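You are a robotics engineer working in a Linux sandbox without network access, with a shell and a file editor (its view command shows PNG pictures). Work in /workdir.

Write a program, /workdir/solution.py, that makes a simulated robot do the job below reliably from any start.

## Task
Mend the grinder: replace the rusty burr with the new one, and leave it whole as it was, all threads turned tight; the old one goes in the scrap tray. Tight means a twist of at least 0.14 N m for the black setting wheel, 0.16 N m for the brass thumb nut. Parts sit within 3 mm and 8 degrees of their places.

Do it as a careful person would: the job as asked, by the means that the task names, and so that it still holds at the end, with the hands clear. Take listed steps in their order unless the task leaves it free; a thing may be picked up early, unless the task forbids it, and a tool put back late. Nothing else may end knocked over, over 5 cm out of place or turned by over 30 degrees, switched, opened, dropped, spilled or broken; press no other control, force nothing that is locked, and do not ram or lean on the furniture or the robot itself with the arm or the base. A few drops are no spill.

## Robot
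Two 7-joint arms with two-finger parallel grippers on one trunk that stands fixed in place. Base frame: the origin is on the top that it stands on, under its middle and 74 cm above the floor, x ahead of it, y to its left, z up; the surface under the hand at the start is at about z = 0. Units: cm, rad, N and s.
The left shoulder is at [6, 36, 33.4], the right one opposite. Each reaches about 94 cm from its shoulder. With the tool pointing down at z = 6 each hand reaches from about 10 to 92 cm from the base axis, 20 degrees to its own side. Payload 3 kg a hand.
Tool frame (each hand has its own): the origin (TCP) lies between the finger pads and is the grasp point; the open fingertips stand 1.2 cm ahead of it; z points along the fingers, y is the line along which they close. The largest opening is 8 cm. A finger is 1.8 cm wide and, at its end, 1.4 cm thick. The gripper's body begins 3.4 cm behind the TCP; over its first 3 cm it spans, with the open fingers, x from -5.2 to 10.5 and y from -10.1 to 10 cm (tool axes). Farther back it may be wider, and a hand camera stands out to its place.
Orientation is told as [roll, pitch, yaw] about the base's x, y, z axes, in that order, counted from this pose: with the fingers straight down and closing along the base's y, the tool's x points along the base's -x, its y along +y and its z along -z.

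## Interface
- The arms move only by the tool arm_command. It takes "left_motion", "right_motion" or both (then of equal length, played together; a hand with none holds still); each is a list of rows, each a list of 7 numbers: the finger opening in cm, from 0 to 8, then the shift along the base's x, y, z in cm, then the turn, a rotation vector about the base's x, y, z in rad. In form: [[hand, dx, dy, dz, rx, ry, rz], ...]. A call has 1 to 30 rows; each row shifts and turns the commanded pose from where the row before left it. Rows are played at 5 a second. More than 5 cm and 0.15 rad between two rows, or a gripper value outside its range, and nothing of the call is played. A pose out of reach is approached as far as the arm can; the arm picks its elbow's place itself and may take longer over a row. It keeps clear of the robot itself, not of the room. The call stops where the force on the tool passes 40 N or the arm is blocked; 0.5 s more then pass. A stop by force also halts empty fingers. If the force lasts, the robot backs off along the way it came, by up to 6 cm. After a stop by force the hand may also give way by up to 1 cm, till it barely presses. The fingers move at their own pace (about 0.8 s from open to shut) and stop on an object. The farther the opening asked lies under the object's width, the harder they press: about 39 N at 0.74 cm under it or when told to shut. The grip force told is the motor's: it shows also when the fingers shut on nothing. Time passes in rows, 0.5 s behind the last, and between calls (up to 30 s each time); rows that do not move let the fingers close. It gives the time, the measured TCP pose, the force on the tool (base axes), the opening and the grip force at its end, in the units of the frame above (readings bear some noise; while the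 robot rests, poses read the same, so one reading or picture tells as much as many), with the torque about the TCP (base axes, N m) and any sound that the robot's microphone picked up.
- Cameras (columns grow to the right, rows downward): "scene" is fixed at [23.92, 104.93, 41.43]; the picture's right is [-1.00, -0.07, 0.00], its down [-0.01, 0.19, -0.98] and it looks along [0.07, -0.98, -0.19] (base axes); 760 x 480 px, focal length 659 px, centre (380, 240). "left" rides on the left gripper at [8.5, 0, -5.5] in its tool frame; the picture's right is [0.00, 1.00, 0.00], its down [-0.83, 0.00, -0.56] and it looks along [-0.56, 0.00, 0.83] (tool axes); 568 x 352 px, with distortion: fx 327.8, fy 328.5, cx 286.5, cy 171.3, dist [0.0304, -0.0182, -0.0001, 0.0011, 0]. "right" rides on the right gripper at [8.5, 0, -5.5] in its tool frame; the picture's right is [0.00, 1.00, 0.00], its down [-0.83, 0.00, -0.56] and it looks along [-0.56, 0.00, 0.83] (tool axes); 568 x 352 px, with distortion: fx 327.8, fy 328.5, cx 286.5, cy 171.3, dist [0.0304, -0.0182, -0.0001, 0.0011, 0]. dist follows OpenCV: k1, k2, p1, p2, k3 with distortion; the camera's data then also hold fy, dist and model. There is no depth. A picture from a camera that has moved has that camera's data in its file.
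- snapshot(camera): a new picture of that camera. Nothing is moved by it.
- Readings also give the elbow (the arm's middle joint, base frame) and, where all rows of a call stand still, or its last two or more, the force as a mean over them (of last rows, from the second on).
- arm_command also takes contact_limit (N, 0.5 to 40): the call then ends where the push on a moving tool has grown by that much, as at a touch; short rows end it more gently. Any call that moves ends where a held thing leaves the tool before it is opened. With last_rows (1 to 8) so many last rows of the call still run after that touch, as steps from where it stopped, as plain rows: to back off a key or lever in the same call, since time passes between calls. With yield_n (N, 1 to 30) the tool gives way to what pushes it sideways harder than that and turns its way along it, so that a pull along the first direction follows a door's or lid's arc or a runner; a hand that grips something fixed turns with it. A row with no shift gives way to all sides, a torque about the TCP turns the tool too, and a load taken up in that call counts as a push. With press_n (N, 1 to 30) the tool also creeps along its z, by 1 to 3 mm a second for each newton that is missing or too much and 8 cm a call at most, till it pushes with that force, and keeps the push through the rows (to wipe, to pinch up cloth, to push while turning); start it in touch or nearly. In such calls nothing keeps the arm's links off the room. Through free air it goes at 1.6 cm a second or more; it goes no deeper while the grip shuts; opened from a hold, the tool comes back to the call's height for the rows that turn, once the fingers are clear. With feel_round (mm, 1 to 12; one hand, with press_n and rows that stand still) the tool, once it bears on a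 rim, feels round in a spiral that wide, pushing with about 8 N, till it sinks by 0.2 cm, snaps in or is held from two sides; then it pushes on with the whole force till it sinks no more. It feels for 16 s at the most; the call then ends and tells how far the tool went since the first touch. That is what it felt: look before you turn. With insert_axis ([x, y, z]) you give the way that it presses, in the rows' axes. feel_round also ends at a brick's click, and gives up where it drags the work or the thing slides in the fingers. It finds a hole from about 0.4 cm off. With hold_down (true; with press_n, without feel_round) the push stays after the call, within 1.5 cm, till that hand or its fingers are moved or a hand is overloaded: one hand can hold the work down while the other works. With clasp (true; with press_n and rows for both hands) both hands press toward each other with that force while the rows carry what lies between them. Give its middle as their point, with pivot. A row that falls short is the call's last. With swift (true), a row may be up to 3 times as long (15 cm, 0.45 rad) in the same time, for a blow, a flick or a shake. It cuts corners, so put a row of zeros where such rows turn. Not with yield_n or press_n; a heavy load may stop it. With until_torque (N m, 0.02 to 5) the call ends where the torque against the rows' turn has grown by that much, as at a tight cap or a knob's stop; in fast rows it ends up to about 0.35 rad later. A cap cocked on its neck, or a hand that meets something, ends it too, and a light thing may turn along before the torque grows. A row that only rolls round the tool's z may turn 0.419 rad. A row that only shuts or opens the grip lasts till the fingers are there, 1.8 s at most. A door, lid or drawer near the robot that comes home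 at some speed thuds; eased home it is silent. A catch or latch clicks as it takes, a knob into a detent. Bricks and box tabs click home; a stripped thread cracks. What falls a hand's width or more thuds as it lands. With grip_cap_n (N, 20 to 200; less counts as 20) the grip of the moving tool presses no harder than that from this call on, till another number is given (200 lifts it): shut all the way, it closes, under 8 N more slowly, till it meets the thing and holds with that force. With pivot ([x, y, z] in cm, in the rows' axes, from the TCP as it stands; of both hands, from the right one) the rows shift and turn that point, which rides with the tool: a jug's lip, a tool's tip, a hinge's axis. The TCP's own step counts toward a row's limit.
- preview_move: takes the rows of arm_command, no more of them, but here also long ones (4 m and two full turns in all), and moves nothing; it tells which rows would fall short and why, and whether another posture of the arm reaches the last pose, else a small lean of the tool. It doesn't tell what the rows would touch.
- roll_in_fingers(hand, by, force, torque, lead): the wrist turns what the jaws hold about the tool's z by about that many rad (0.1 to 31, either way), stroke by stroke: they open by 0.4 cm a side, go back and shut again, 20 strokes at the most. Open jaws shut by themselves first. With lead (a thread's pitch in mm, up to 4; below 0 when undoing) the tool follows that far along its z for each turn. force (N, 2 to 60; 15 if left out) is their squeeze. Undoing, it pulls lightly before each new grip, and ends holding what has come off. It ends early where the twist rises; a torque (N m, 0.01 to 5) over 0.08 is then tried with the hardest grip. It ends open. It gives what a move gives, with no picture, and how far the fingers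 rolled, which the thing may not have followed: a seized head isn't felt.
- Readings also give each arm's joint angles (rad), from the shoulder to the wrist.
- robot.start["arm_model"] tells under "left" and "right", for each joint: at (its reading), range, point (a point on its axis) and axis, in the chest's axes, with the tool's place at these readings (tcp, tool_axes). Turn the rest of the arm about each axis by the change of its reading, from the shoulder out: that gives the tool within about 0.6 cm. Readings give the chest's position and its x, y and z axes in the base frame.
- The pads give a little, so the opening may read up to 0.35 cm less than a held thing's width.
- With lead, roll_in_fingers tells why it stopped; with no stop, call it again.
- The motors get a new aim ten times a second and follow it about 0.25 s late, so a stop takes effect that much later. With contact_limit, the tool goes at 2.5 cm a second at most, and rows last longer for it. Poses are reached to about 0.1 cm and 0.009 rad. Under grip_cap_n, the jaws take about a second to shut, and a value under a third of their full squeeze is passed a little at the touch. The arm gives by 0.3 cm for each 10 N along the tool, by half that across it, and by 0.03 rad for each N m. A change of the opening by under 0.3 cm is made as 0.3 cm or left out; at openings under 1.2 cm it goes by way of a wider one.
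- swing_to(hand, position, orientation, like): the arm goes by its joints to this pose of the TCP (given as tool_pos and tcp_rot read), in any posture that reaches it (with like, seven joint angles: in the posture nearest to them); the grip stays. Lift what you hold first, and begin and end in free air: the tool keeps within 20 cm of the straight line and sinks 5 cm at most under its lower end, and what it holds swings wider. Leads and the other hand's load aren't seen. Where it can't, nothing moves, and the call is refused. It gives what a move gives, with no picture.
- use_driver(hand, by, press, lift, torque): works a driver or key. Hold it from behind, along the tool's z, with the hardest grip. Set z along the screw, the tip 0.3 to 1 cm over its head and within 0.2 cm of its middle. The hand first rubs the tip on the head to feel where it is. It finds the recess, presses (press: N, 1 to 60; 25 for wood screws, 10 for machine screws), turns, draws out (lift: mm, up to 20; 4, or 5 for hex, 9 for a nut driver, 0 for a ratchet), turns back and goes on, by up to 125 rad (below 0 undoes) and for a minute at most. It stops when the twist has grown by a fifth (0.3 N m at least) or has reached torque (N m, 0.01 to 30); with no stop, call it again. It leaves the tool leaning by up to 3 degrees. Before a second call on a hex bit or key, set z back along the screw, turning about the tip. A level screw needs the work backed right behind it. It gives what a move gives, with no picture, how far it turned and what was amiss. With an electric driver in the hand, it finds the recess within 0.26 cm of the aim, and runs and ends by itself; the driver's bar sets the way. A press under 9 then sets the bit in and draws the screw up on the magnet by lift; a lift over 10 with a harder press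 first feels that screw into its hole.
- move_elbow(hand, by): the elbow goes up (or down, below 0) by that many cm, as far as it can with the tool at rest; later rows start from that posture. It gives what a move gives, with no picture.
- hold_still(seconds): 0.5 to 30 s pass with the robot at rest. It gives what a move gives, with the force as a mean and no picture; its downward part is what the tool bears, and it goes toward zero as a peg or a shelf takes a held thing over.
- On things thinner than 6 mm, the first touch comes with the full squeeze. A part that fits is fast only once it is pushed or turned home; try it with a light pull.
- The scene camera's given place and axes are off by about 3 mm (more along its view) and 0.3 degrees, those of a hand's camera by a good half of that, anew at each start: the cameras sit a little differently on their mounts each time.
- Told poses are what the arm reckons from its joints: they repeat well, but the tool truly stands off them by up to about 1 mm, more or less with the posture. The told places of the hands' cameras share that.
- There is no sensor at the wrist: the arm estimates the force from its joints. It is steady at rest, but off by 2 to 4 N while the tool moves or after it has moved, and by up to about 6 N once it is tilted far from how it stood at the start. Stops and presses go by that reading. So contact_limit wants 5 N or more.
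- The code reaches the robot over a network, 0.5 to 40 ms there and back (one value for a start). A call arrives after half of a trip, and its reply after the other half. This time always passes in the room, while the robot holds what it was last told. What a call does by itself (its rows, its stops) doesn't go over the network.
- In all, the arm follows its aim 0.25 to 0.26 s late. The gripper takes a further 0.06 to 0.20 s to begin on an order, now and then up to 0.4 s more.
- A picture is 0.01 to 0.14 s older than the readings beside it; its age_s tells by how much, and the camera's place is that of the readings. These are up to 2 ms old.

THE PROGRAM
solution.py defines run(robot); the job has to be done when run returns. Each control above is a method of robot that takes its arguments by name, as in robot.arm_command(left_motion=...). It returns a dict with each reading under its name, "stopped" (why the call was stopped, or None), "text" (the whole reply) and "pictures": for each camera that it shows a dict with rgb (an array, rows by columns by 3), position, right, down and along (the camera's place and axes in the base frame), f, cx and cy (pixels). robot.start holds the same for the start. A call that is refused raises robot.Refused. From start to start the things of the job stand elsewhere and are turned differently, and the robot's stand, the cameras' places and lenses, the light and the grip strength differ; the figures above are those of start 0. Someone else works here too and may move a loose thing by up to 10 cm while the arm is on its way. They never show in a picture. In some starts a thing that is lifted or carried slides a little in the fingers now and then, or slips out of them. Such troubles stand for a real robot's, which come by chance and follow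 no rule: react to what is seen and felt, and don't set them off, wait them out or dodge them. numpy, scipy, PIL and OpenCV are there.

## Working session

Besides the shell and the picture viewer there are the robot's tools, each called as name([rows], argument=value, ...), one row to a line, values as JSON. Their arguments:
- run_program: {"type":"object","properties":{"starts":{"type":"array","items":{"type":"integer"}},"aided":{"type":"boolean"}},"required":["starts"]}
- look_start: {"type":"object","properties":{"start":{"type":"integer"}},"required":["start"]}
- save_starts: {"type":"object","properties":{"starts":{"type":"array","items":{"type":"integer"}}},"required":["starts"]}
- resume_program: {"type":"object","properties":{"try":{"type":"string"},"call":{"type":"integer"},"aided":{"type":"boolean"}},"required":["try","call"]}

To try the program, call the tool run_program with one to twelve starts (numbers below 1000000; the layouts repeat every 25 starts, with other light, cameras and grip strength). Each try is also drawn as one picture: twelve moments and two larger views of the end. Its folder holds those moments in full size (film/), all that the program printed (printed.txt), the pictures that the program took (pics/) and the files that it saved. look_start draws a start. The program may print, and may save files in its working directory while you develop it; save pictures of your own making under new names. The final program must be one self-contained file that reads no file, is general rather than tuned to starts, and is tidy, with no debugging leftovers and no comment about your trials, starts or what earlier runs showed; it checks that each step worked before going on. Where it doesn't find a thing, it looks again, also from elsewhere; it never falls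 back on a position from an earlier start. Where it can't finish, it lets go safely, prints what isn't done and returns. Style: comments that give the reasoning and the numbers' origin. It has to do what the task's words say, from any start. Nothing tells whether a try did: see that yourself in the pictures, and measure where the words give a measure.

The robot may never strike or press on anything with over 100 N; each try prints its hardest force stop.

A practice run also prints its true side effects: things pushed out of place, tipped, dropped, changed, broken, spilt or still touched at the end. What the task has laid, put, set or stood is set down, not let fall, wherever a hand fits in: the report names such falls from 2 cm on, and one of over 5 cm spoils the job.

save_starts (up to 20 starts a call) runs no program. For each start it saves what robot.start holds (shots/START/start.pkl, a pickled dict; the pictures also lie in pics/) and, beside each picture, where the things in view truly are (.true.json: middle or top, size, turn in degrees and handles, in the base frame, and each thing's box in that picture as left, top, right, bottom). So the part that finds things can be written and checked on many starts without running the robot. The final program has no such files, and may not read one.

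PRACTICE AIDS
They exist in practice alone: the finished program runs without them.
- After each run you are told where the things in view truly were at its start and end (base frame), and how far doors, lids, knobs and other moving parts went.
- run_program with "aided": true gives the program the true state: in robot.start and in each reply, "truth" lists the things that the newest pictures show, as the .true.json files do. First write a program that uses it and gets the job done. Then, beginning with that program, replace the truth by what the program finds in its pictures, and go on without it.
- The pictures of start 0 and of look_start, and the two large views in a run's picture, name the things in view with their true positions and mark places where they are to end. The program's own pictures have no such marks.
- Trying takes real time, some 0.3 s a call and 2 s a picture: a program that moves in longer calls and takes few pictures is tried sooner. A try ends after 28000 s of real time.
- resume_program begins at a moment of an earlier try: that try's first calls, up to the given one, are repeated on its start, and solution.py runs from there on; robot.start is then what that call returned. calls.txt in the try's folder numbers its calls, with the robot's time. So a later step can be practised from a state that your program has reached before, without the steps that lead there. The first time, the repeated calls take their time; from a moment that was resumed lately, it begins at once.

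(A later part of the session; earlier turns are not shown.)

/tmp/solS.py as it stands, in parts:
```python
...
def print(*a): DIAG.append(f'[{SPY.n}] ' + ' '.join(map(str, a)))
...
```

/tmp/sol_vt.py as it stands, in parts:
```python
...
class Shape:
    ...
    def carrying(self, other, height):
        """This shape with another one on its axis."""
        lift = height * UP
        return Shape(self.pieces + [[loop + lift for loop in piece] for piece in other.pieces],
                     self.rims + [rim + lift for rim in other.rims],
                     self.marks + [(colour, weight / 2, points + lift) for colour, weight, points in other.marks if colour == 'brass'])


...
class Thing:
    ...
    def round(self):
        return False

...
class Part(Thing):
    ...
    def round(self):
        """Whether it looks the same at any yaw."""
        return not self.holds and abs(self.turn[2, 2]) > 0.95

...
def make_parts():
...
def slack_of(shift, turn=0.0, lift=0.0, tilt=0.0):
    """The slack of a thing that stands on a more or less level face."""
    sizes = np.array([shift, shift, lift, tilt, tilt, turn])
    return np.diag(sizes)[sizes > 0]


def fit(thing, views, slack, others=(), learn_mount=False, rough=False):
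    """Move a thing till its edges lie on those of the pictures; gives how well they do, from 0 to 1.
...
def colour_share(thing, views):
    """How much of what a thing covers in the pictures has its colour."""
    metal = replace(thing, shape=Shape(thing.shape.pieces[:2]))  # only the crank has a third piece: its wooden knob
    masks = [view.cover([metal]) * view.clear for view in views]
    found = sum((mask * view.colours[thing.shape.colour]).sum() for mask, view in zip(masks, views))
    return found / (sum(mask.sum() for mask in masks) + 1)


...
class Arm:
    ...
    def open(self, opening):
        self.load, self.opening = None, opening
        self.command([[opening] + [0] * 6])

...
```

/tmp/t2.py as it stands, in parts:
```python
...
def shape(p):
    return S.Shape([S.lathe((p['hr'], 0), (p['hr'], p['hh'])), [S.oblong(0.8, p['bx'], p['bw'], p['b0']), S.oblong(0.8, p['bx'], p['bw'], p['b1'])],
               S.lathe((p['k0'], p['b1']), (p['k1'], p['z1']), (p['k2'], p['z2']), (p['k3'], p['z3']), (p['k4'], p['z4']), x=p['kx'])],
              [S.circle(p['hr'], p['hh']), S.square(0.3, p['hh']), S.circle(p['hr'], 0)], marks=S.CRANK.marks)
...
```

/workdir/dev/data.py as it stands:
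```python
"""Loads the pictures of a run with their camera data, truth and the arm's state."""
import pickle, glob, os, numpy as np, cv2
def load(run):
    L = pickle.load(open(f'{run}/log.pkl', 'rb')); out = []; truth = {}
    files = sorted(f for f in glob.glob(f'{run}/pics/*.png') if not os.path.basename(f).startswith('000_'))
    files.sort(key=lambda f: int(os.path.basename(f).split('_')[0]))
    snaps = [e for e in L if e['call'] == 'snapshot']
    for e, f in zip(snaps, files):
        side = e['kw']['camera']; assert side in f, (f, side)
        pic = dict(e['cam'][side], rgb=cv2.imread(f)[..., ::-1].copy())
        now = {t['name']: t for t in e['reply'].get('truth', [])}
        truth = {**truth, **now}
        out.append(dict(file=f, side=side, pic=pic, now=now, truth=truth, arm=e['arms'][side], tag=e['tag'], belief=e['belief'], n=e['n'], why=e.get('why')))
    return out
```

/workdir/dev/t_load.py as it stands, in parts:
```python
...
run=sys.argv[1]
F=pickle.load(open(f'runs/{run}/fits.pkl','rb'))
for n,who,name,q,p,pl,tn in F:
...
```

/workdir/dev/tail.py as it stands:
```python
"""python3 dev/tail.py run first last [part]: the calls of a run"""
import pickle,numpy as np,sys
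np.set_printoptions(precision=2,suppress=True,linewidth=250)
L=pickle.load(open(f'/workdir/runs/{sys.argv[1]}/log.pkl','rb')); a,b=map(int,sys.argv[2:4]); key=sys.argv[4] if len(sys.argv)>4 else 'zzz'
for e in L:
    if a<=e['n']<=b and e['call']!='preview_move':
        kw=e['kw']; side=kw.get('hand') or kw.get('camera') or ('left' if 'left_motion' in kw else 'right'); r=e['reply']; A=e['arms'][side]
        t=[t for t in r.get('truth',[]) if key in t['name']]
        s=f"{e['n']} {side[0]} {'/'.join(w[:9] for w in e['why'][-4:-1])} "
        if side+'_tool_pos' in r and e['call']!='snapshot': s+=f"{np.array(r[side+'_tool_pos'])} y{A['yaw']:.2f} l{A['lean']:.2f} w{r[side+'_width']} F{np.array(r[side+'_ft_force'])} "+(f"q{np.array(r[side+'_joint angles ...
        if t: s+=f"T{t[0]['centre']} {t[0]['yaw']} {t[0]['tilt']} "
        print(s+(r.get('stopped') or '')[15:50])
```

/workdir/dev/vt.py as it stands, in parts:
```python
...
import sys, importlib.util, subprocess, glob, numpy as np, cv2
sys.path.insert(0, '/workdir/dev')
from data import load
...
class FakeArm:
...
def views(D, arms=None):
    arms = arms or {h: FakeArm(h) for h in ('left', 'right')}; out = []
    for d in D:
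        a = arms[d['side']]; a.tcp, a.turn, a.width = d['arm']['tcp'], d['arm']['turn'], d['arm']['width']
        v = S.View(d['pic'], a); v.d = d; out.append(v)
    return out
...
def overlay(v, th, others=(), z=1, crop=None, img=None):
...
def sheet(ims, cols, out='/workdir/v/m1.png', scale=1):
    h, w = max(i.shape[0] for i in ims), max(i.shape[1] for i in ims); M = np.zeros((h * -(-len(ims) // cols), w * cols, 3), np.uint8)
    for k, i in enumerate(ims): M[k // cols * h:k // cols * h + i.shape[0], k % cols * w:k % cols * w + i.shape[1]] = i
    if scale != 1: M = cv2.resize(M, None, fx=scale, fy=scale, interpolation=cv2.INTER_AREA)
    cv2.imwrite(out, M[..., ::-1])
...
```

```bash
cd /workdir; python3 dev/tail.py 029_start64 268 400 "new burr" | cut -c1-170 | head -130; python3 - <<'EOF'
import pickle,numpy as np
L=pickle.load(open('/workdir/runs/029_start64/log.pkl','rb'))
for e in L:
    if e['n'] in (297,301,304,314,318,332,335,389,391):
        print(e['n'],[ (t['name'],t['centre'],t['yaw']) for t in e['reply'].get('truth',[]) if 'grinder' in t['name']], np.round(e['belief']['grinder'][0],2))
EOF
```

```text
268 l draw_off/move/play [ 19.06 -15.72  19.52] y0.00 l0.77 w3.25 F[ 0.8 -0.7 -3.6] T[18.8, -15.7, 18.6] -30.0 2 
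270 l travel_to/travel/play [21.78 15.81 19.48] y-2.36 l0.77 w3.25 F[ 2.5  0.9 -2.5] T[21.9, 16.0, 18.5] -165.0 2 
271 l travel_to/travel/play [21.78 15.8   6.65] y-2.36 l0.77 w3.25 F[ 2.4  1.5 -1.6] T[21.9, 15.9, 5.7] -165.0 2 
273 l set_down/move/play [21.78 15.8   3.14] y-2.36 l0.77 w3.25 F[ 0.9  3.  -0.9] T[21.9, 15.9, 2.2] -164.0 2 
274 l set_down/move/play [21.79 15.84  2.25] y-2.36 l0.77 w3.25 F[1.5 2.6 1.3] T[21.9, 16.0, 1.3] -164.0 1 6 (left hand): the force on the too
275 l set_down/move/play [21.8  15.83  2.23] y-2.36 l0.77 w3.25 F[2.8 2.7 1.6] T[21.9, 16.0, 1.3] -165.0 0 3 (left hand): the force on the too
276 l set_down/release/open [21.8  15.84  2.22] y-2.35 l0.77 w4.25 F[2.8 2.8 1.4] T[21.9, 16.0, 1.3] -164.0 0 
277 l shift/move/play [21.79 15.81  8.23] y-2.35 l0.77 w4.25 F[ 3.2  1.2 -0.7] T[21.9, 16.0, 1.3] -164.0 0 
278 l stand_dow/set_down/see T[21.9, 16.0, 1.3] -164.0 0 
279 l take/reach_for/open [21.8  15.79  8.21] y-2.35 l0.77 w5.04 F[ 3.1  1.1 -0.7] T[21.9, 16.0, 1.3] -164.0 0 
281 l travel_to/travel/play [21.88 15.91  8.2 ] y-2.36 l0.77 w5.04 F[ 3.5  2.  -0.6] T[21.9, 16.0, 1.3] -164.0 0 
282 l travel_to/travel/play [21.88 15.9   7.89] y-2.36 l0.77 w5.04 F[ 2.   1.8 -0.1] T[21.9, 16.0, 1.3] -164.0 0 
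284 l take/reach_for/see T[21.9, 16.0, 1.3] -164.0 0 
285 l reach_for/move/play [21.88 15.9   7.9 ] y-2.36 l0.77 w5.04 F[ 2.   1.8 -0.1] T[21.9, 16.0, 1.3] -164.0 0 
286 l reach_for/move/play [21.9  15.89  1.9 ] y-2.36 l0.77 w5.04 F[0.7 3.3 0.8] T[21.9, 16.0, 1.3] -164.0 0 
287 l take/reach_for/see T[21.9, 16.0, 1.3] -164.0 0 
288 l settle/move/play [21.9  15.89  1.91] y-2.36 l0.77 w5.04 F[0.7 3.3 0.8] T[21.9, 16.0, 1.3] -164.0 0 
289 l shift/move/play [21.89 15.89  1.91] y-2.36 l0.77 w5.04 F[0.7 3.4 0.9] T[21.9, 16.0, 1.3] -164.0 0 
290 l shift/move/play [21.98 15.97  1.88] y-2.36 l0.77 w5.04 F[1.1 3.  1.2] T[21.9, 16.0, 1.3] -164.0 0 
291 l bring/take/grip [21.94 15.98  1.88] y-2.36 l0.77 w3.25 F[1.2 3.2 0.8] T[21.9, 16.0, 1.3] -165.0 0 
292 l shift/move/play [21.96 16.    4.85] y-2.36 l0.77 w3.25 F[ 0.9  0.4 -1.7] T[21.9, 16.0, 4.3] -164.0 0 
294 l travel_to/travel/play [21.89 16.01 19.78] y-2.36 l0.77 w3.25 F[ 2.1  1.  -2.5] T[21.9, 16.0, 19.2] -165.0 0 
295 l travel_to/travel/play [ 18.83 -15.87  19.78] y-0.26 l0.77 w3.24 F[ 1.4  0.5 -3. ] T[18.8, -15.9, 18.7] -45.0 2 
297 l put_on_sh/line_up/see_load T[18.8, -15.9, 18.7] -45.0 2 
298 l settle/move/play [ 18.71 -15.89  19.38] y-0.26 l0.77 w3.24 F[ 0.   0.5 -2.4] T[18.7, -15.9, 18.3] -45.0 2 
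299 l shift/move/play [ 18.86 -15.76  19.34] y-0.26 l0.77 w3.24 F[ 0.9  0.4 -2.7] T[18.8, -15.8, 18.3] -45.0 2 
300 l shift/move/play [ 18.76 -15.89  19.42] y-0.26 l0.77 w3.24 F[ 1.2  0.5 -3.2] T[18.7, -15.9, 18.4] -45.0 2 
301 l put_on_sh/line_up/see_load T[18.7, -15.9, 18.4] -45.0 2 
302 l settle/move/play [ 18.75 -15.89  18.93] y-0.26 l0.77 w3.24 F[ 0.6  0.8 -3.6] T[18.7, -15.9, 17.9] -45.0 2 
303 l shift/move/play [ 18.84 -15.77  19.03] y-0.26 l0.77 w3.24 F[ 0.6  0.  -4. ] T[18.8, -15.8, 18.0] -45.0 2 
304 l shift/move/play [ 18.81 -15.76  18.87] y-0.26 l0.77 w3.24 F[ 0.4  0.2 -3.8] T[18.8, -15.8, 17.8] -45.0 2 
305 l put_on_sh/push_home/play [ 18.77 -15.83  10.09] y-0.26 l0.77 w3.24 F[ 1.4  0.9 -1. ] T[18.8, -15.8, 9.0] -45.0 1 30 (left hand): the force on the to
306 l put_on_sh/push_home/feel_down [ 18.74 -15.76  10.03] y-0.27 l0.77 w3.24 F[ 0.5  0.  -0.7] T[18.7, -15.8, 9.0] -45.0 0 2 (left hand): it sank and bears ag
307 l put_on_sh/push_home/play [ 18.74 -15.76  10.03] y-0.26 l0.77 w3.24 F[ 0.2  0.8 -0.5] T[18.7, -15.8, 9.0] -45.0 0 4 (left hand): the force on the too
308 l put_on_sh/push_home/feel_down [ 18.83 -15.85  10.03] y-0.26 l0.76 w3.24 F[0.5 0.9 0.2] T[18.8, -15.8, 9.0] -45.0 0 2 (left hand): it sank and bears ag
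309 l put_on_sh/push_home/play [ 18.84 -15.85  10.03] y-0.27 l0.77 w3.24 F[ 0.8  0.8 -0.4] T[18.8, -15.8, 9.0] -45.0 0 4 (left hand): the force on the too
310 l put_on_sh/push_home/feel_down [ 18.74 -15.75  10.03] y-0.27 l0.77 w3.24 F[ 1.   0.  -2.5] T[18.7, -15.8, 9.0] -45.0 0 2 (left hand): it sank and bears ag
311 l put_on_sh/push_home/play [ 18.74 -15.75  10.03] y-0.27 l0.77 w3.24 F[ 0.8  0.6 -2.3] T[18.7, -15.8, 9.0] -45.0 0 4 (left hand): the force on the too
312 l put_on_sh/push_home/feel_down [ 18.8  -15.84  10.01] y-0.27 l0.77 w3.24 F[-0.6  1.6 -0.4] T[18.8, -15.8, 9.0] -45.0 0 2 (left hand): it sank and bears ag
313 l draw_off/move/play [ 18.79 -15.84  19.79] y-0.27 l0.78 w3.24 F[ 0.1  1.  -2. ] T[18.8, -15.8, 18.8] -45.0 0 
314 l put_on_sh/line_up/see_load T[18.8, -15.8, 18.8] -45.0 0 
315 l settle/move/play [ 18.78 -15.86  19.33] y-0.27 l0.77 w3.24 F[ 0.4  0.7 -1.6] T[18.8, -15.8, 18.3] -45.0 1 
316 l shift/move/play [ 18.91 -15.84  19.32] y-0.27 l0.77 w3.24 F[ 0.4  0.3 -1.3] T[18.9, -15.8, 18.3] -45.0 1 
317 l shift/move/play [ 18.77 -15.85  19.37] y-0.27 l0.77 w3.24 F[ 0.5  0.3 -2. ] T[18.8, -15.8, 18.4] -45.0 1 
318 l put_on_sh/line_up/see_load T[18.8, -15.8, 18.4] -45.0 1 
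319 l settle/move/play [ 18.86 -15.85  18.93] y-0.27 l0.77 w3.24 F[ 1.  -0.6 -2.2] T[18.8, -15.8, 17.9] -45.0 0 
320 l shift/move/play [ 18.85 -15.85  18.95] y-0.27 l0.77 w3.24 F[ 1.1 -0.5 -2.2] T[18.8, -15.8, 17.9] -45.0 1 
321 l shift/move/play [ 18.74 -15.76  18.93] y-0.27 l0.77 w3.24 F[ 1.2 -1.6 -1.9] T[18.7, -15.7, 17.9] -45.0 1 
322 l put_on_sh/push_home/play [ 18.81 -15.81  10.02] y-0.27 l0.77 w3.24 F[-0.7  0.8  2.1] T[18.8, -15.8, 9.0] -45.0 0 
323 l put_on_sh/push_home/play [ 18.84 -15.81  10.02] y-0.27 l0.77 w3.24 F[-1.3  0.5 -0.7] T[18.8, -15.8, 9.0] -45.0 0 3 (left hand): the force on the too
324 l put_on_sh/push_home/feel_down [ 18.84 -15.86  10.01] y-0.27 l0.77 w3.24 F[-1.2  1.1  0.3] T[18.8, -15.8, 9.0] -46.0 0 2 (left hand): it sank and bears ag
325 l put_on_sh/push_home/play [ 18.84 -15.86  10.01] y-0.27 l0.77 w3.24 F[-1.2  0.7 -0.4] T[18.8, -15.8, 9.0] -45.0 0 4 (left hand): the force on the too
326 l put_on_sh/push_home/feel_down [ 18.82 -15.77  10.01] y-0.27 l0.77 w3.24 F[-0.4 -1.  -0.8] T[18.8, -15.8, 9.0] -46.0 0 2 (left hand): it sank and bears ag
327 l put_on_sh/push_home/play [ 18.83 -15.77  10.01] y-0.27 l0.78 w3.24 F[-0.1 -0.7 -0.8] T[18.8, -15.8, 9.0] -46.0 0 4 (left hand): the force on the too
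328 l put_on_sh/push_home/feel_down [ 18.8  -15.87   9.98] y-0.27 l0.78 w3.24 F[ 0.3 -0.6 -0.9] T[18.8, -15.9, 9.0] -46.0 0 2 (left hand): it sank and bears ag
329 l put_on_sh/push_home/play [ 18.81 -15.87   9.98] y-0.28 l0.78 w3.24 F[ 0.4 -0.9 -1.3] T[18.8, -15.9, 9.0] -46.0 0 4 (left hand): the force on the too
330 l put_on_sh/push_home/feel_down [ 18.75 -15.79   9.98] y-0.28 l0.78 w3.24 F[-0.5 -1.6  0. ] T[18.7, -15.8, 9.0] -46.0 0 2 (left hand): it sank and bears ag
331 l draw_off/move/play [ 18.77 -15.74  19.8 ] y-0.27 l0.78 w3.24 F[ 1.   0.5 -3.7] T[18.7, -15.7, 18.8] -46.0 0 
332 l put_on_sh/line_up/see_load T[18.7, -15.7, 18.8] -46.0 0 
333 l settle/move/play [ 18.84 -15.77  19.36] y-0.27 l0.77 w3.24 F[-0.5  1.5 -3.4] T[18.8, -15.8, 18.4] -46.0 0 
334 l shift/move/play [ 18.84 -15.87  19.33] y-0.27 l0.77 w3.24 F[-0.7  1.2 -3.7] T[18.8, -15.9, 18.4] -46.0 0 
335 l put_on_sh/line_up/see_load T[18.8, -15.9, 18.4] -46.0 0 
336 l settle/move/play [ 18.83 -15.8   18.95] y-0.27 l0.77 w3.24 F[ 0.   0.3 -2.3] T[18.8, -15.8, 18.0] -46.0 0 
337 l shift/move/play [ 18.91 -15.76  18.91] y-0.27 l0.77 w3.24 F[-0.7  0.6 -3.2] T[18.9, -15.8, 17.9] -46.0 0 
338 l shift/move/play [ 18.81 -15.88  18.86] y-0.27 l0.77 w3.24 F[ 0.1  0.1 -2.9] T[18.8, -15.9, 17.9] -46.0 0 
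339 l put_on_sh/push_home/play [ 18.82 -15.87   9.99] y-0.27 l0.77 w3.24 F[-1.7 -1.3 -1.1] T[18.8, -15.9, 9.0] -46.0 0 30 (left hand): the force on the to
340 l put_on_sh/push_home/feel_down [ 18.76 -15.77   9.98] y-0.27 l0.77 w3.24 F[-1.7 -1.2 -2.3] T[18.7, -15.8, 9.0] -46.0 0 2 (left hand): it sank and bears ag
341 l put_on_sh/push_home/play [ 18.76 -15.77   9.98] y-0.27 l0.76 w3.24 F[-2.  -0.4 -1.7] T[18.7, -15.8, 9.0] -46.0 0 4 (left hand): the force on the too
342 l put_on_sh/push_home/feel_down [ 18.8  -15.88   9.97] y-0.27 l0.76 w3.24 F[-1.6 -0.3 -0.8] T[18.8, -15.9, 9.0] -46.0 0 2 (left hand): it sank and bears ag
343 l put_on_sh/push_home/play [ 18.82 -15.87   9.97] y-0.28 l0.77 w3.24 F[-1.5 -0.3 -1.6] T[18.8, -15.8, 9.0] -46.0 0 4 (left hand): the force on the too
344 l put_on_sh/push_home/feel_down [ 18.74 -15.75   9.96] y-0.27 l0.77 w3.24 F[-1.3 -1.4 -2. ] T[18.7, -15.8, 9.0] -46.0 0 2 (left hand): it sank and bears ag
345 l put_on_sh/push_home/play [ 18.76 -15.75   9.96] y-0.27 l0.77 w3.24 F[-0.8 -0.8 -1.3] T[18.7, -15.8, 9.0] -46.0 0 4 (left hand): the force on the too
346 l put_on_sh/push_home/feel_down [ 18.8  -15.89   9.94] y-0.27 l0.77 w3.24 F[ 0.8 -0.1 -1.5] T[18.8, -15.9, 9.0] -46.0 0 2 (left hand): it sank and bears ag
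347 l draw_off/move/play [ 18.8  -15.87  19.74] y-0.28 l0.78 w3.24 F[ 1.2 -0.1 -3.8] T[18.8, -15.9, 18.8] -46.0 0 
349 l travel_to/travel/play [27.99  9.03 19.71] y-2.36 l0.77 w3.24 F[-0.5  1.7 -2. ] T[28.0, 9.0, 18.8] -165.0 1 
350 l travel_to/travel/play [28.03  9.04  6.74] y-2.36 l0.77 w3.24 F[ 3.   0.8 -1.5] T[28.0, 9.0, 5.8] -165.0 1 
352 l set_down/move/play [27.98  8.98  3.28] y-2.36 l0.77 w3.24 F[ 0.7  0.7 -0.6] T[27.9, 9.0, 2.3] -165.0 1 
353 l set_down/move/play [28.02  8.99  2.24] y-2.36 l0.77 w3.24 F[-0.3  2.  -0.4] T[28.0, 9.0, 1.3] -165.0 0 8 (left hand): the force on the too
354 l set_down/move/play [28.    8.99  2.24] y-2.36 l0.77 w3.24 F[-0.2  2.5 -0.7] T[28.0, 9.0, 1.3] -165.0 0 2 (left hand): the force on the too
355 l set_down/release/open [28.01  8.99  2.23] y-2.35 l0.77 w4.24 F[ 0.2  2.3 -1.1] T[28.0, 9.0, 1.3] -165.0 0 
356 l shift/move/play [27.92  9.04  8.24] y-2.35 l0.77 w4.24 F[ 1.1  2.2 -1.1] T[28.0, 9.0, 1.3] -165.0 0 
357 l stand_dow/set_down/see T[28.0, 9.0, 1.3] -165.0 0 
358 l recover/withdraw/open [27.92  9.03  8.22] y-2.35 l0.77 w5.24 F[ 1.1  2.2 -1.1] T[28.0, 9.0, 1.3] -165.0 0 
359 l withdraw/move/play [28.01  9.03  9.  ] y-2.35 l0.77 w5.24 F[ 0.9  1.7 -0.8] T[28.0, 9.0, 1.3] -165.0 0 
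361 l <genexpr>/travel/play [27.93  9.02 28.75] y-2.35 l0.77 w5.24 F[ 0.8  2.  -0.8] T[28.0, 9.0, 1.3] -165.0 0 
362 l <genexpr>/travel/play [24.47  6.99 28.7 ] y-2.62 l0.59 w5.24 F[ 0.4  2.3 -0.2] T[28.0, 9.0, 1.3] -165.0 0 
363 l overviews/look_at/<genexpr> T[28.0, 9.0, 1.3] -165.0 0 
365 l <genexpr>/travel/play [24.54  6.97  9.68] y-2.62 l0.59 w5.24 F[2.5 1.  0.9] T[28.0, 9.0, 1.3] -165.0 0 
366 l <genexpr>/look_at/<genexpr> T[28.0, 9.0, 1.3] -165.0 0 
368 l <genexpr>/travel/play [24.54  6.98 10.5 ] y-2.62 l0.59 w5.24 F[-0.1  1.5 -0.1] T[28.0, 9.0, 1.3] -165.0 0 
369 l <genexpr>/travel/play [27.12  8.07 10.47] y-2.36 l0.30 w5.24 F[0.  1.  0.5] T[28.0, 9.0, 1.3] -165.0 0 
370 l <genexpr>/look_at/<genexpr> T[28.0, 9.0, 1.3] -165.0 0 
371 l take/reach_for/open [27.09  8.06 10.49] y-2.36 l0.30 w4.94 F[0.1 0.8 1. ] T[28.0, 9.0, 1.3] -165.0 0 
373 l travel_to/travel/play [27.94  8.96 10.51] y-2.41 l0.77 w4.94 F[ 0.8  1.7 -0.5] T[28.0, 9.0, 1.3] -165.0 0 
374 l travel_to/travel/play [27.94  9.    7.82] y-2.41 l0.77 w4.94 F[1.3 3.2 1.6] T[28.0, 9.0, 1.3] -165.0 0 
376 l take/reach_for/see T[28.0, 9.0, 1.3] -165.0 0 
377 l reach_for/move/play [27.91  9.01  7.83] y-2.41 l0.77 w4.94 F[1.5 3.3 1.4] T[28.0, 9.0, 1.3] -165.0 0 
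378 l reach_for/move/play [27.91  8.94  1.86] y-2.41 l0.77 w4.94 F[ 0.9  2.  -0.3] T[28.0, 9.0, 1.3] -165.0 0 
379 l take/reach_for/see T[28.0, 9.0, 1.3] -165.0 0 
380 l settle/move/play [27.92  8.95  1.89] y-2.41 l0.77 w4.94 F[ 0.9  2.  -0.3] T[28.0, 9.0, 1.3] -165.0 0 
381 l shift/move/play [28.03  8.96  1.85] y-2.41 l0.77 w4.94 F[ 0.7  2.1 -0.4] T[28.0, 9.0, 1.3] -165.0 0 
382 l shift/move/play [28.03  8.97  1.85] y-2.41 l0.77 w4.94 F[ 0.7  2.1 -0.4] T[28.0, 9.0, 1.3] -165.0 0 
383 l bring/take/grip [28.    9.03  1.86] y-2.41 l0.77 w3.28 F[ 0.6  2.  -0.8] T[27.9, 9.0, 1.3] -165.0 0 
384 l shift/move/play [27.99  9.04  4.93] y-2.41 l0.77 w3.28 F[ 1.6  2.1 -2. ] T[27.9, 9.0, 4.4] -165.0 0 
386 l travel_to/travel/play [27.91  9.04 19.76] y-2.41 l0.77 w3.28 F[ 0.3  1.7 -2.8] T[27.9, 9.0, 19.2] -165.0 0 
387 l travel_to/travel/play [ 18.8  -15.76  19.75] y-0.26 l0.76 w3.28 F[ 1.6 -0.8 -2.5] T[18.8, -15.7, 19.2] -42.0 0 
389 l put_on_sh/line_up/see_load T[18.8, -15.7, 19.2] -42.0 0 
390 l settle/move/play [ 18.71 -15.8   19.44] y-0.26 l0.76 w3.28 F[ 1.7 -0.7 -2.7] T[18.7, -15.8, 18.9] -42.0 0 
391 l put_on_sh/line_up/see_load T[18.7, -15.8, 18.9] -42.0 0 
392 l settle/move/play [ 18.71 -15.81  18.98] y-0.26 l0.76 w3.28 F[ 1.  -1.4 -1.8] T[18.7, -15.8, 18.4] -42.0 0 
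393 l put_on_sh/push_home/play [ 18.71 -15.79   9.94] y-0.26 l0.76 w3.26 F[ 0.7  1.6 -1.2] T[18.7, -15.8, 9.4] -43.0 1 
394 l put_on_sh/push_home/play [ 18.76 -15.78   9.57] y-0.26 l0.76 w3.26 F[ 1.8  1.3 -0.4] T[18.7, -15.8, 9.0] -43.0 0 5 (left hand): the force on the too
395 l put_on_sh/release/open [ 18.76 -15.78   9.56] y-0.26 l0.76 w4.26 F[ 1.4  1.2 -0.5] T[18.7, -15.8, 9.0] -43.0 0 
396 l put_on_sh/withdraw/open [ 18.76 -15.78   9.55] y-0.26 l0.76 w5.26 F[ 1.4  1.2 -0.4] T[18.7, -15.8, 9.0] -43.0 0 
397 l withdraw/move/play [ 18.74 -15.73  20.78] y-0.26 l0.76 w5.26 F[ 1.2 -0.8 -2.3] T[18.7, -15.8, 9.0] -43.0 0 
398 l take/reach_for/open [ 18.74 -15.73  20.77] y-0.26 l0.76 w7.66 F[ 1.3 -0.8 -2.3] T[18.7, -15.8, 9.0] -43.0 0 
400 l travel_to/travel/play [ 30.04 -28.81  20.81] y-0.34 l0.00 w7.66 F[-0.9  2.2 -0.8] T[18.7, -15.8, 9.0] -43.0 0 
297 [('grinder body', [18.8, -15.8, 8.3], -1.0), ('spice grinder leaflet', [51.5, -2.9, 13.3], -54.0)] [ 18.83 -15.79   0.  ]
301 [('grinder body', [18.8, -15.8, 8.3], -1.0), ('spice grinder leaflet', [51.5, -2.9, 13.3], -54.0)] [ 18.85 -15.83   0.  ]
304 [('grinder body', [18.8, -15.8, 8.3], -1.0), ('spice grinder leaflet', [51.5, -2.9, 13.3], -54.0)] [ 18.84 -15.8    0.  ]
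314 [('grinder body', [18.8, -15.8, 8.3], -1.0), ('spice grinder leaflet', [51.5, -2.9, 13.3], -54.0)] [ 18.84 -15.8    0.  ]
318 [('grinder body', [18.8, -15.8, 8.3], -1.0), ('spice grinder leaflet', [51.5, -2.9, 13.3], -54.0)] [ 18.83 -15.79   0.  ]
332 [('grinder body', [18.8, -15.8, 8.3], -1.0), ('spice grinder leaflet', [51.5, -2.9, 13.3], -54.0)] [ 18.85 -15.79   0.  ]
335 [('grinder body', [18.8, -15.8, 8.3], -1.0), ('spice grinder leaflet', [51.5, -2.9, 13.3], -54.0)] [ 18.85 -15.82   0.  ]
389 [('grinder body', [18.8, -15.8, 8.3], -1.0), ('spice grinder leaflet', [51.5, -2.9, 13.3], -54.0)] [ 18.84 -15.8    0.  ]
391 [('grinder body', [18.8, -15.8, 8.3], -1.0), ('spice grinder leaflet', [51.5, -2.9, 13.3], -54.0)] [ 18.84 -15.81   0.  ]
```

```bash
cd /workdir; cat > dev/t_q6.py <<'EOF'
import sys; sys.path.insert(0,'/workdir/dev')
from vt import *
import pickle
run,name=sys.argv[1],sys.argv[2]; ns=list(map(int,sys.argv[3:]))
D=load(f'runs/{run}'); V=views(D)
L=pickle.load(open(f'runs/{run}/log.pkl','rb')); byn={e['n']:e for e in L}
ims=[]
for n in ns:
    cand=[v for v in V if v.d['n']<=n][-2:]
    e=byn[n+1]
    for v in cand:
        v.mount[:]=v.d['arm']['mount']
        p=[t for t in S.make_parts() if t.name==name][0]; p.place,p.turn=e['belief'][name][:2]
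        im=overlay(v,p,z=2,crop=190); cv2.putText(im,str(v.d['n']),(5,20),0,.7,(255,255,0),2); ims.append(im)
sheet(ims,4)
EOF
python3 dev/t_q6.py 029_start82 crank 239 248 262 271
```

```text
(no output)
```

View /workdir/v/m1.png

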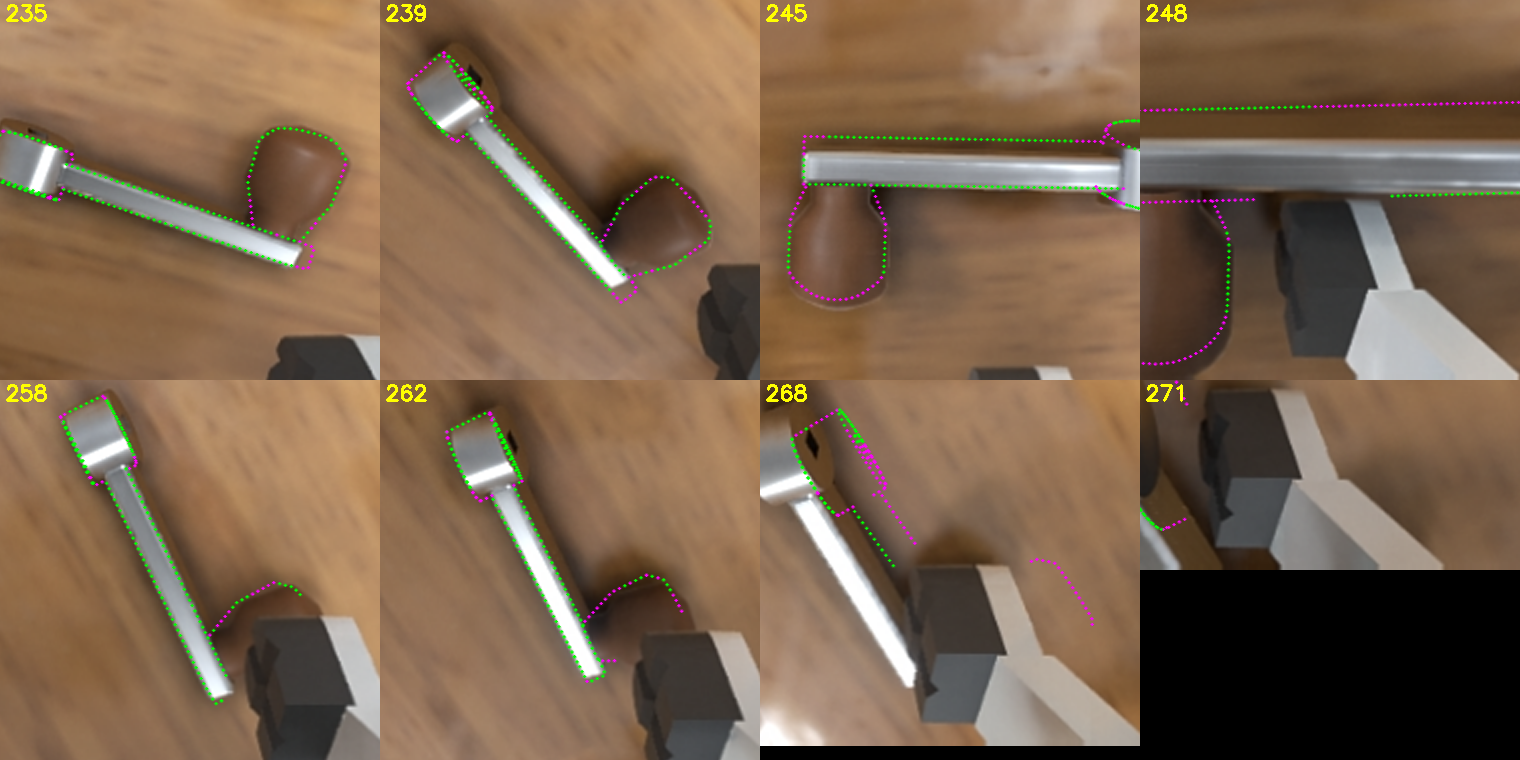

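```bash
cd /workdir; python3 dev/t_q6.py 029_start74 "new burr" 71 100 129 175
```

```text
(no output)
```

View /workdir/v/m1.png

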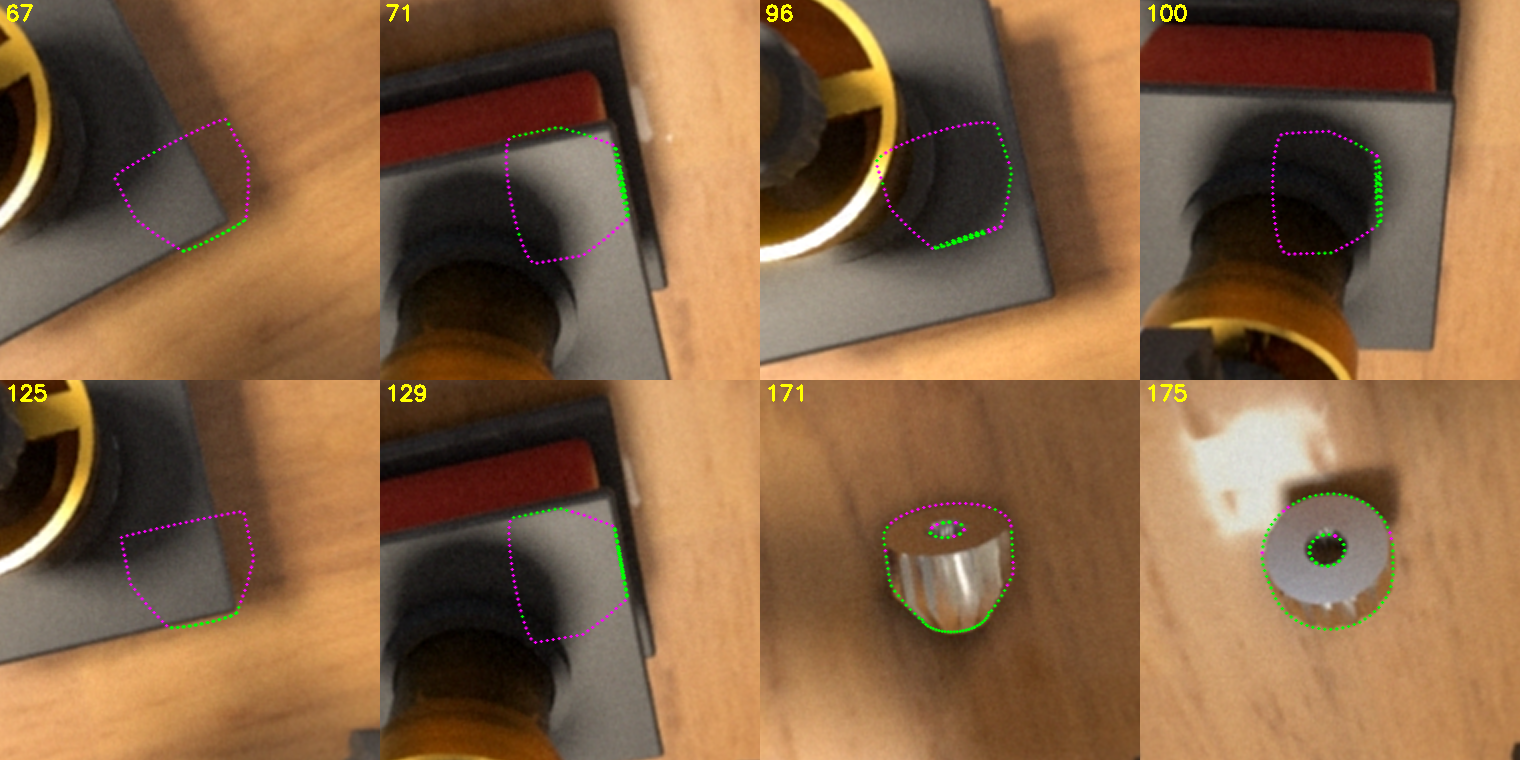

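```bash
cd /workdir; cat > dev/t_q7.py <<'EOF'
import sys,re,glob; sys.path.insert(0,'/workdir/dev')
from vt import *
import pickle
from dataclasses import replace
for run in sorted(glob.glob('runs/02[789]_start*')):
    lines=[l for l in open(run+'/diag.txt') if 'recognise' in l and 'views 2' in l]
    if not lines: continue
    D=load(run); L=pickle.load(open(f'{run}/log.pkl','rb')); byn={e['n']:e for e in L}
    arms={h:FakeArm(h) for h in ('left','right')}; views(D[:4],arms)
    for l in lines:
        m=re.match(r'\s*recognise (\d+) (.*) q ([\d.]+) views',l); n,name,q=int(m[1]),m[2],float(m[3])
        if q<.58 or n+1 not in byn: continue
        V=views([d for d in D if d['n']<=n][-2:],arms)
        for v in V: v.mount[:]=v.d['arm']['mount']
        B=byn[n+1]['belief']
        P={t.name:t for t in S.make_parts()}; p=P[name]; p.place,p.turn=B[name][:2]
        g=S.Thing('grinder',S.BODY); g.place,g.turn=B['grinder'][:2]
        for k,t in P.items():
            if B[k][2]: g.shape=g.shape.carrying(t.shape,t.seat)
        e=S.fit(p,V,S.slack_of(.05,.02),[g]); c=S.colour_share(p,V)
        print(run[5:],n,name,'q',q,'edges %.2f colour %.2f'%(e,c),'z %.1f tilt %.0f'%(p.place[2],np.degrees(p.tilt)),l.split(';')[1].strip()[:34],flush=True)
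EOF
python3 dev/t_q7.py 2>&1 | sort -k1,1 -s | awk '{print}' | cut -c1-130 | head -120
```

```text
027_start53 276 hopper q 0.85 edges 0.61 colour 0.91 z 2.4 tilt 83 true [35.0, -8.9, 2.7] 83 27.0
027_start53 313 hopper q 0.85 edges 0.60 colour 0.81 z 0.1 tilt 0 true [40.5, -13.5, 2.9] 0 89.0
027_start53 489 thumb nut q 0.9 edges 0.64 colour 0.88 z -0.0 tilt 0 true [8.3, -14.9, 0.9] 0 -112.0
027_start57 252 new burr q 0.76 edges 0.58 colour 0.89 z 0.6 tilt 0 true [28.5, 29.0, 1.9] 0 -52.0
028_start32 145 crank q 0.58 edges 0.40 colour 0.62 z 2.0 tilt 105 true [22.1, -6.3, 1.1] 90 49.0
028_start32 183 crank q 0.85 edges 0.70 colour 0.65 z -0.0 tilt 2 true [20.3, -4.1, 1.9] 2 -90.0
028_start40 130 thumb nut q 0.8 edges 0.59 colour 0.79 z 1.2 tilt 90 true [26.1, -6.2, 1.3] 90 -135.0
028_start40 168 thumb nut q 0.88 edges 0.64 colour 0.89 z 1.6 tilt 180 true [25.6, -5.9, 0.9] 180 -109.0
028_start40 193 thumb nut q 0.87 edges 0.64 colour 0.88 z 1.6 tilt 180 true [25.6, -5.9, 0.9] 180 -109.0
028_start40 218 thumb nut q 0.87 edges 0.64 colour 0.88 z 1.6 tilt 180 true [25.6, -5.9, 0.9] 180 -109.0
028_start40 255 thumb nut q 0.85 edges 0.62 colour 0.86 z 1.2 tilt 90 true [19.2, 16.7, 1.3] 90 165.0
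028_start40 307 thumb nut q 0.85 edges 0.59 colour 0.87 z -0.0 tilt 0 true [40.3, -19.2, 0.9] 0 151.0
028_start40 353 thumb nut q 0.83 edges 0.58 colour 0.84 z -0.0 tilt 0 true [40.3, -19.4, 0.9] 0 151.0
028_start43 223 hopper q 0.84 edges 0.61 colour 0.87 z 2.4 tilt 83 true [30.5, 0.1, 2.7] 83 64.0
028_start43 334 hopper q 0.85 edges 0.60 colour 0.85 z 0.0 tilt 0 true [9.2, -18.2, 2.9] 0 -30.0
028_start43 369 hopper q 0.87 edges 0.64 colour 0.84 z 5.8 tilt 180 true [12.4, -11.7, 12.6] 6 20.0
028_start43 406 hopper q 0.83 edges 0.59 colour 0.90 z 2.2 tilt 83 true [34.2, -31.3, 2.6] 83 -79.0
028_start44 148 thumb nut q 0.79 edges 0.55 colour 0.89 z 1.2 tilt 90 true [24.5, 2.8, 1.3] 90 134.0
028_start44 170 thumb nut q 0.84 edges 0.60 colour 0.89 z 1.2 tilt 90 true [29.8, -1.8, 1.3] 90 19.0
028_start44 207 thumb nut q 0.95 edges 0.71 colour 0.90 z 1.6 tilt 180 true [21.3, 1.8, 2.2] 152 141.0
028_start44 247 thumb nut q 0.83 edges 0.56 colour 0.88 z -0.0 tilt 0 true [28.4, 0.0, 0.9] 0 42.0
028_start44 275 thumb nut q 0.75 edges 0.52 colour 0.88 z 1.2 tilt 90 true [30.4, -0.1, 1.3] 90 91.0
028_start44 356 thumb nut q 0.81 edges 0.54 colour 0.90 z -0.0 tilt 0 true [26.1, 2.4, 0.9] 0 153.0
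028_start45 195 setting wheel q 0.92 edges 0.69 colour 0.77 z -0.0 tilt 0 true [27.1, -28.1, 0.6] 0 171.0
028_start45 223 setting wheel q 0.93 edges 0.72 colour 0.72 z 0.0 tilt 0 true [27.0, -28.1, 0.6] 0 166.0
028_start45 246 setting wheel q 0.94 edges 0.73 colour 0.72 z -0.0 tilt 0 true [29.8, -22.1, 0.6] 0 163.0
028_start46 193 setting wheel q 0.89 edges 0.66 colour 0.78 z -0.0 tilt 0 true [41.5, -16.3, 0.6] 0 24.0
028_start46 226 setting wheel q 0.88 edges 0.66 colour 0.73 z -0.1 tilt 0 true [39.6, -21.0, 0.6] 0 -109.0
028_start46 259 setting wheel q 0.86 edges 0.66 colour 0.67 z -0.1 tilt 0 true [36.5, -20.1, 16.7] 51 92.0
028_start54 121 thumb nut q 0.81 edges 0.57 colour 0.82 z -0.0 tilt 0 true [38.8, -15.8, 0.9] 0 47.0
028_start54 154 thumb nut q 0.84 edges 0.62 colour 0.83 z 1.2 tilt 90 true [37.2, -12.7, 1.3] 90 30.0
028_start54 190 thumb nut q 0.82 edges 0.57 colour 0.82 z -0.0 tilt 0 true [39.3, -13.0, 0.9] 0 21.0
028_start54 224 thumb nut q 0.87 edges 0.63 colour 0.91 z 1.6 tilt 180 true [39.3, -16.0, 14.9] 57 30.0
028_start54 261 thumb nut q 0.84 edges 0.62 colour 0.85 z 1.2 tilt 90 true [38.3, -12.6, 1.3] 90 30.0
029_start64 244 new burr q 0.86 edges 0.61 colour 0.85 z 0.6 tilt 0 true [17.4, 1.2, 1.9] 0 30.0
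029_start64 370 new burr q 0.7 edges 0.62 colour 0.26 z -0.0 tilt 0 true [28.0, 9.0, 1.3] 0 -165.0
029_start65 434 crank q 0.66 edges 0.55 colour 0.46 z 1.0 tilt 76 true [33.5, -36.3, 1.3] 77 122.0
029_start65 477 crank q 0.88 edges 0.66 colour 0.74 z 0.1 tilt 2 true [22.3, -1.4, 1.9] 2 -135.0
029_start69 127 thumb nut q 0.77 edges 0.54 colour 0.87 z 1.2 tilt 90 true [22.0, 1.4, 1.3] 90 60.0
029_start69 163 thumb nut q 0.97 edges 0.72 colour 0.92 z 1.6 tilt 180 true [22.2, 1.5, 0.9] 180 11.0
029_start69 198 thumb nut q 0.76 edges 0.53 colour 0.87 z 1.2 tilt 90 true [31.0, 1.7, 1.3] 90 105.0
029_start69 236 thumb nut q 0.81 edges 0.53 colour 0.90 z -0.0 tilt 0 true [26.9, 3.2, 0.9] 0 -108.0
029_start69 270 thumb nut q 0.81 edges 0.54 colour 0.89 z -0.0 tilt 0 true [26.9, 3.2, 0.9] 0 -108.0
029_start69 284 new burr q 0.79 edges 0.51 colour 0.96 z 0.6 tilt 0 true [38.3, 40.1, 1.9] 0 -75.0
029_start69 298 new burr q 0.8 edges 0.51 colour 0.96 z 0.6 tilt 0 true [38.3, 40.1, 1.9] 0 -75.0
029_start70 202 setting wheel q 0.89 edges 0.67 colour 0.74 z -0.1 tilt 0 true [29.4, -26.5, 0.6] 180 -117.0
029_start70 250 setting wheel q 0.91 edges 0.68 colour 0.81 z 1.2 tilt 180 true [28.1, -28.5, 0.6] 180 -103.0
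029_start70 287 setting wheel q 0.86 edges 0.69 colour 0.62 z 1.5 tilt 90 true [29.8, -32.2, 1.6] 90 121.0
029_start70 323 setting wheel q 0.86 edges 0.66 colour 0.68 z -0.0 tilt 0 true [30.0, -27.9, 0.6] 0 141.0
029_start71 97 thumb nut q 0.9 edges 0.63 colour 0.90 z 0.0 tilt 0 true [29.2, -12.0, 0.9] 180 -25.0
029_start71 207 setting wheel q 0.89 edges 0.65 colour 0.82 z -0.0 tilt 0 true [22.7, -6.9, 13.7] 0 -65.0
029_start71 242 setting wheel q 0.95 edges 0.74 colour 0.77 z 1.5 tilt 90 true [22.7, -6.9, 13.7] 0 -65.0
029_start71 270 setting wheel q 0.89 edges 0.65 colour 0.81 z -0.0 tilt 0 true [22.7, -6.9, 13.7] 0 -65.0
029_start71 321 setting wheel q 0.9 edges 0.63 colour 0.81 z 1.2 tilt 180 true [22.7, -6.9, 13.7] 0 -65.0
029_start71 358 setting wheel q 0.81 edges 0.69 colour 0.51 z 1.5 tilt 90 true [22.7, -6.9, 13.7] 0 -65.0
029_start71 392 setting wheel q 0.89 edges 0.64 colour 0.83 z -0.0 tilt 0 true [22.7, -6.9, 13.7] 0 -65.0
029_start71 422 setting wheel q 0.9 edges 0.65 colour 0.83 z -0.1 tilt 0 true [22.7, -6.9, 13.7] 0 -65.0
029_start74 71 new burr q 0.63 edges 0.42 colour 0.80 z 8.7 tilt 90 true [29.1, -9.6, 1.6] 116 -165.0
029_start74 100 new burr q 0.61 edges 0.39 colour 0.81 z 8.7 tilt 90 true [29.1, -9.6, 1.6] 116 -165.0
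029_start74 120 new burr q 0.58 edges 0.06 colour 0.84 z 8.7 tilt 90 true [29.1, -9.6, 1.6] 116 -165.0
029_start74 129 new burr q 0.67 edges 0.44 colour 0.88 z 8.7 tilt 90 true [29.1, -9.6, 1.6] 116 -165.0
029_start74 175 new burr q 0.66 edges 0.57 colour 0.42 z 2.1 tilt 120 true [29.1, -9.6, 1.6] 116 -165.0
029_start74 212 new burr q 0.75 edges 0.67 colour 0.27 z 0.0 tilt 0 true [30.4, -6.7, 1.3] 0 -75.0
029_start82 146 crank q 0.71 edges 0.57 colour 0.57 z 1.1 tilt 77 true [15.5, -3.4, 1.3] 77 75.0
029_start82 206 crank q 0.89 edges 0.70 colour 0.65 z 0.0 tilt 2 true [23.8, -2.8, 1.9] 2 -54.0
029_start82 239 crank q 0.78 edges 0.59 colour 0.75 z 1.2 tilt 94 true [15.1, -5.7, 1.3] 77 85.0
029_start82 262 crank q 0.87 edges 0.66 colour 0.81 z 1.2 tilt 92 true [15.1, -5.7, 1.3] 77 85.0
029_start82 291 crank q 0.8 edges 0.60 colour 0.75 z 1.2 tilt 94 true [15.1, -5.7, 1.3] 77 85.0
029_start82 314 crank q 0.88 edges 0.66 colour 0.82 z 1.1 tilt 92 true [15.1, -5.7, 1.3] 77 85.0
029_start82 343 crank q 0.81 edges 0.61 colour 0.77 z 1.2 tilt 94 true [15.1, -5.7, 1.3] 77 85.0
029_start82 366 crank q 0.85 edges 0.63 colour 0.82 z 1.1 tilt 93 true [15.1, -5.7, 1.3] 77 85.0
029_start82 390 crank q 0.75 edges 0.60 colour 0.59 z 1.0 tilt 76 true [15.1, -5.7, 1.3] 77 85.0
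029_start82 428 crank q 0.95 edges 0.72 colour 0.77 z -0.0 tilt 2 true [23.3, -2.7, 1.9] 2 47.0
```

```bash
cd /workdir; python3 dev/t_q6.py 029_start71 "thumb nut" 97; cp v/m1.png v/a.png; python3 dev/t_q6.py 029_start69 "thumb nut" 163 236; cp v/m1.png v/b.png; python3 -c "
import cv2,numpy as np
a=cv2.imread('v/a.png');b=cv2.imread('v/b.png');cv2.imwrite('v/m1.png',np.vstack([a,b]))"; python3 dev/tail.py 029_start71 78 98 "thumb" | cut -c1-170
```

```text
78 l shift/move/play [22.78 -6.92 17.68] y0.52 l0.00 w2.41 F[ 0.1  1.7 -1.2] T[22.7, -6.9, 17.2] 69.0 0 
79 l draw_off/move/play [22.71 -6.88 19.25] y0.52 l0.00 w2.41 F[ 0.1 -0.1 -1. ] T[22.7, -6.9, 18.8] 69.0 0 
81 l travel_to/travel/play [ 34.12 -10.96  19.2 ] y0.52 l0.00 w0.0 F[-1.2  1.1 -0.4] T[29.2, -12.0, 0.9] -25.0 180 4 (left hand): the held thing left 
82 l recover/withdraw/open [ 34.11 -10.92  19.17] y0.52 l0.00 w4.0 F[-1.3  0.8 -0.1] 
83 l withdraw/move/play [ 34.11 -10.92  19.18] y0.52 l0.00 w4.0 F[-1.2  0.7 -0.1] 
85 l <genexpr>/travel/play [ 34.13 -10.93  28.77] y0.52 l0.00 w4.0 F[-0.3 -0.2 -0.9] 
86 l <genexpr>/travel/play [ 36.89 -13.78  28.73] y-0.79 l0.59 w4.0 F[-1.2  1.2  1. ] 
87 l overviews/look_at/<genexpr> 
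89 l <genexpr>/travel/play [ 34.58 -15.22  28.79] y-0.52 l0.89 w4.0 F[-1.6 -0.3  0.7] 
90 l <genexpr>/travel/play [ 34.54 -15.12   8.13] y-0.52 l0.89 w4.0 F[-2.2  0.2  2. ] 
91 l <genexpr>/look_at/<genexpr> 
93 l <genexpr>/travel/play [ 34.61 -15.14  18.55] y-0.52 l0.89 w4.0 F[-1.  -0.5 -0.2] 
94 l <genexpr>/travel/play [ 33.43 -11.93  18.55] y-3.14 l-0.30 w4.0 F[-1.  -0.2  0.3] 
95 l look_at/<genexpr>/travel [ 33.36 -11.97  18.54] y-3.14 l-0.30 w4.0 F[-1.1  0.4 -0.1] 
96 l <genexpr>/travel/play [ 33.39 -12.     9.56] y-3.14 l-0.30 w4.0 F[-1.6  0.3  1.3] 
97 l <genexpr>/look_at/<genexpr> 
98 l take/reach_for/open [ 33.38 -11.98   9.56] y-3.14 l-0.30 w4.0 F[-1.5  0.3  1. ] 
```

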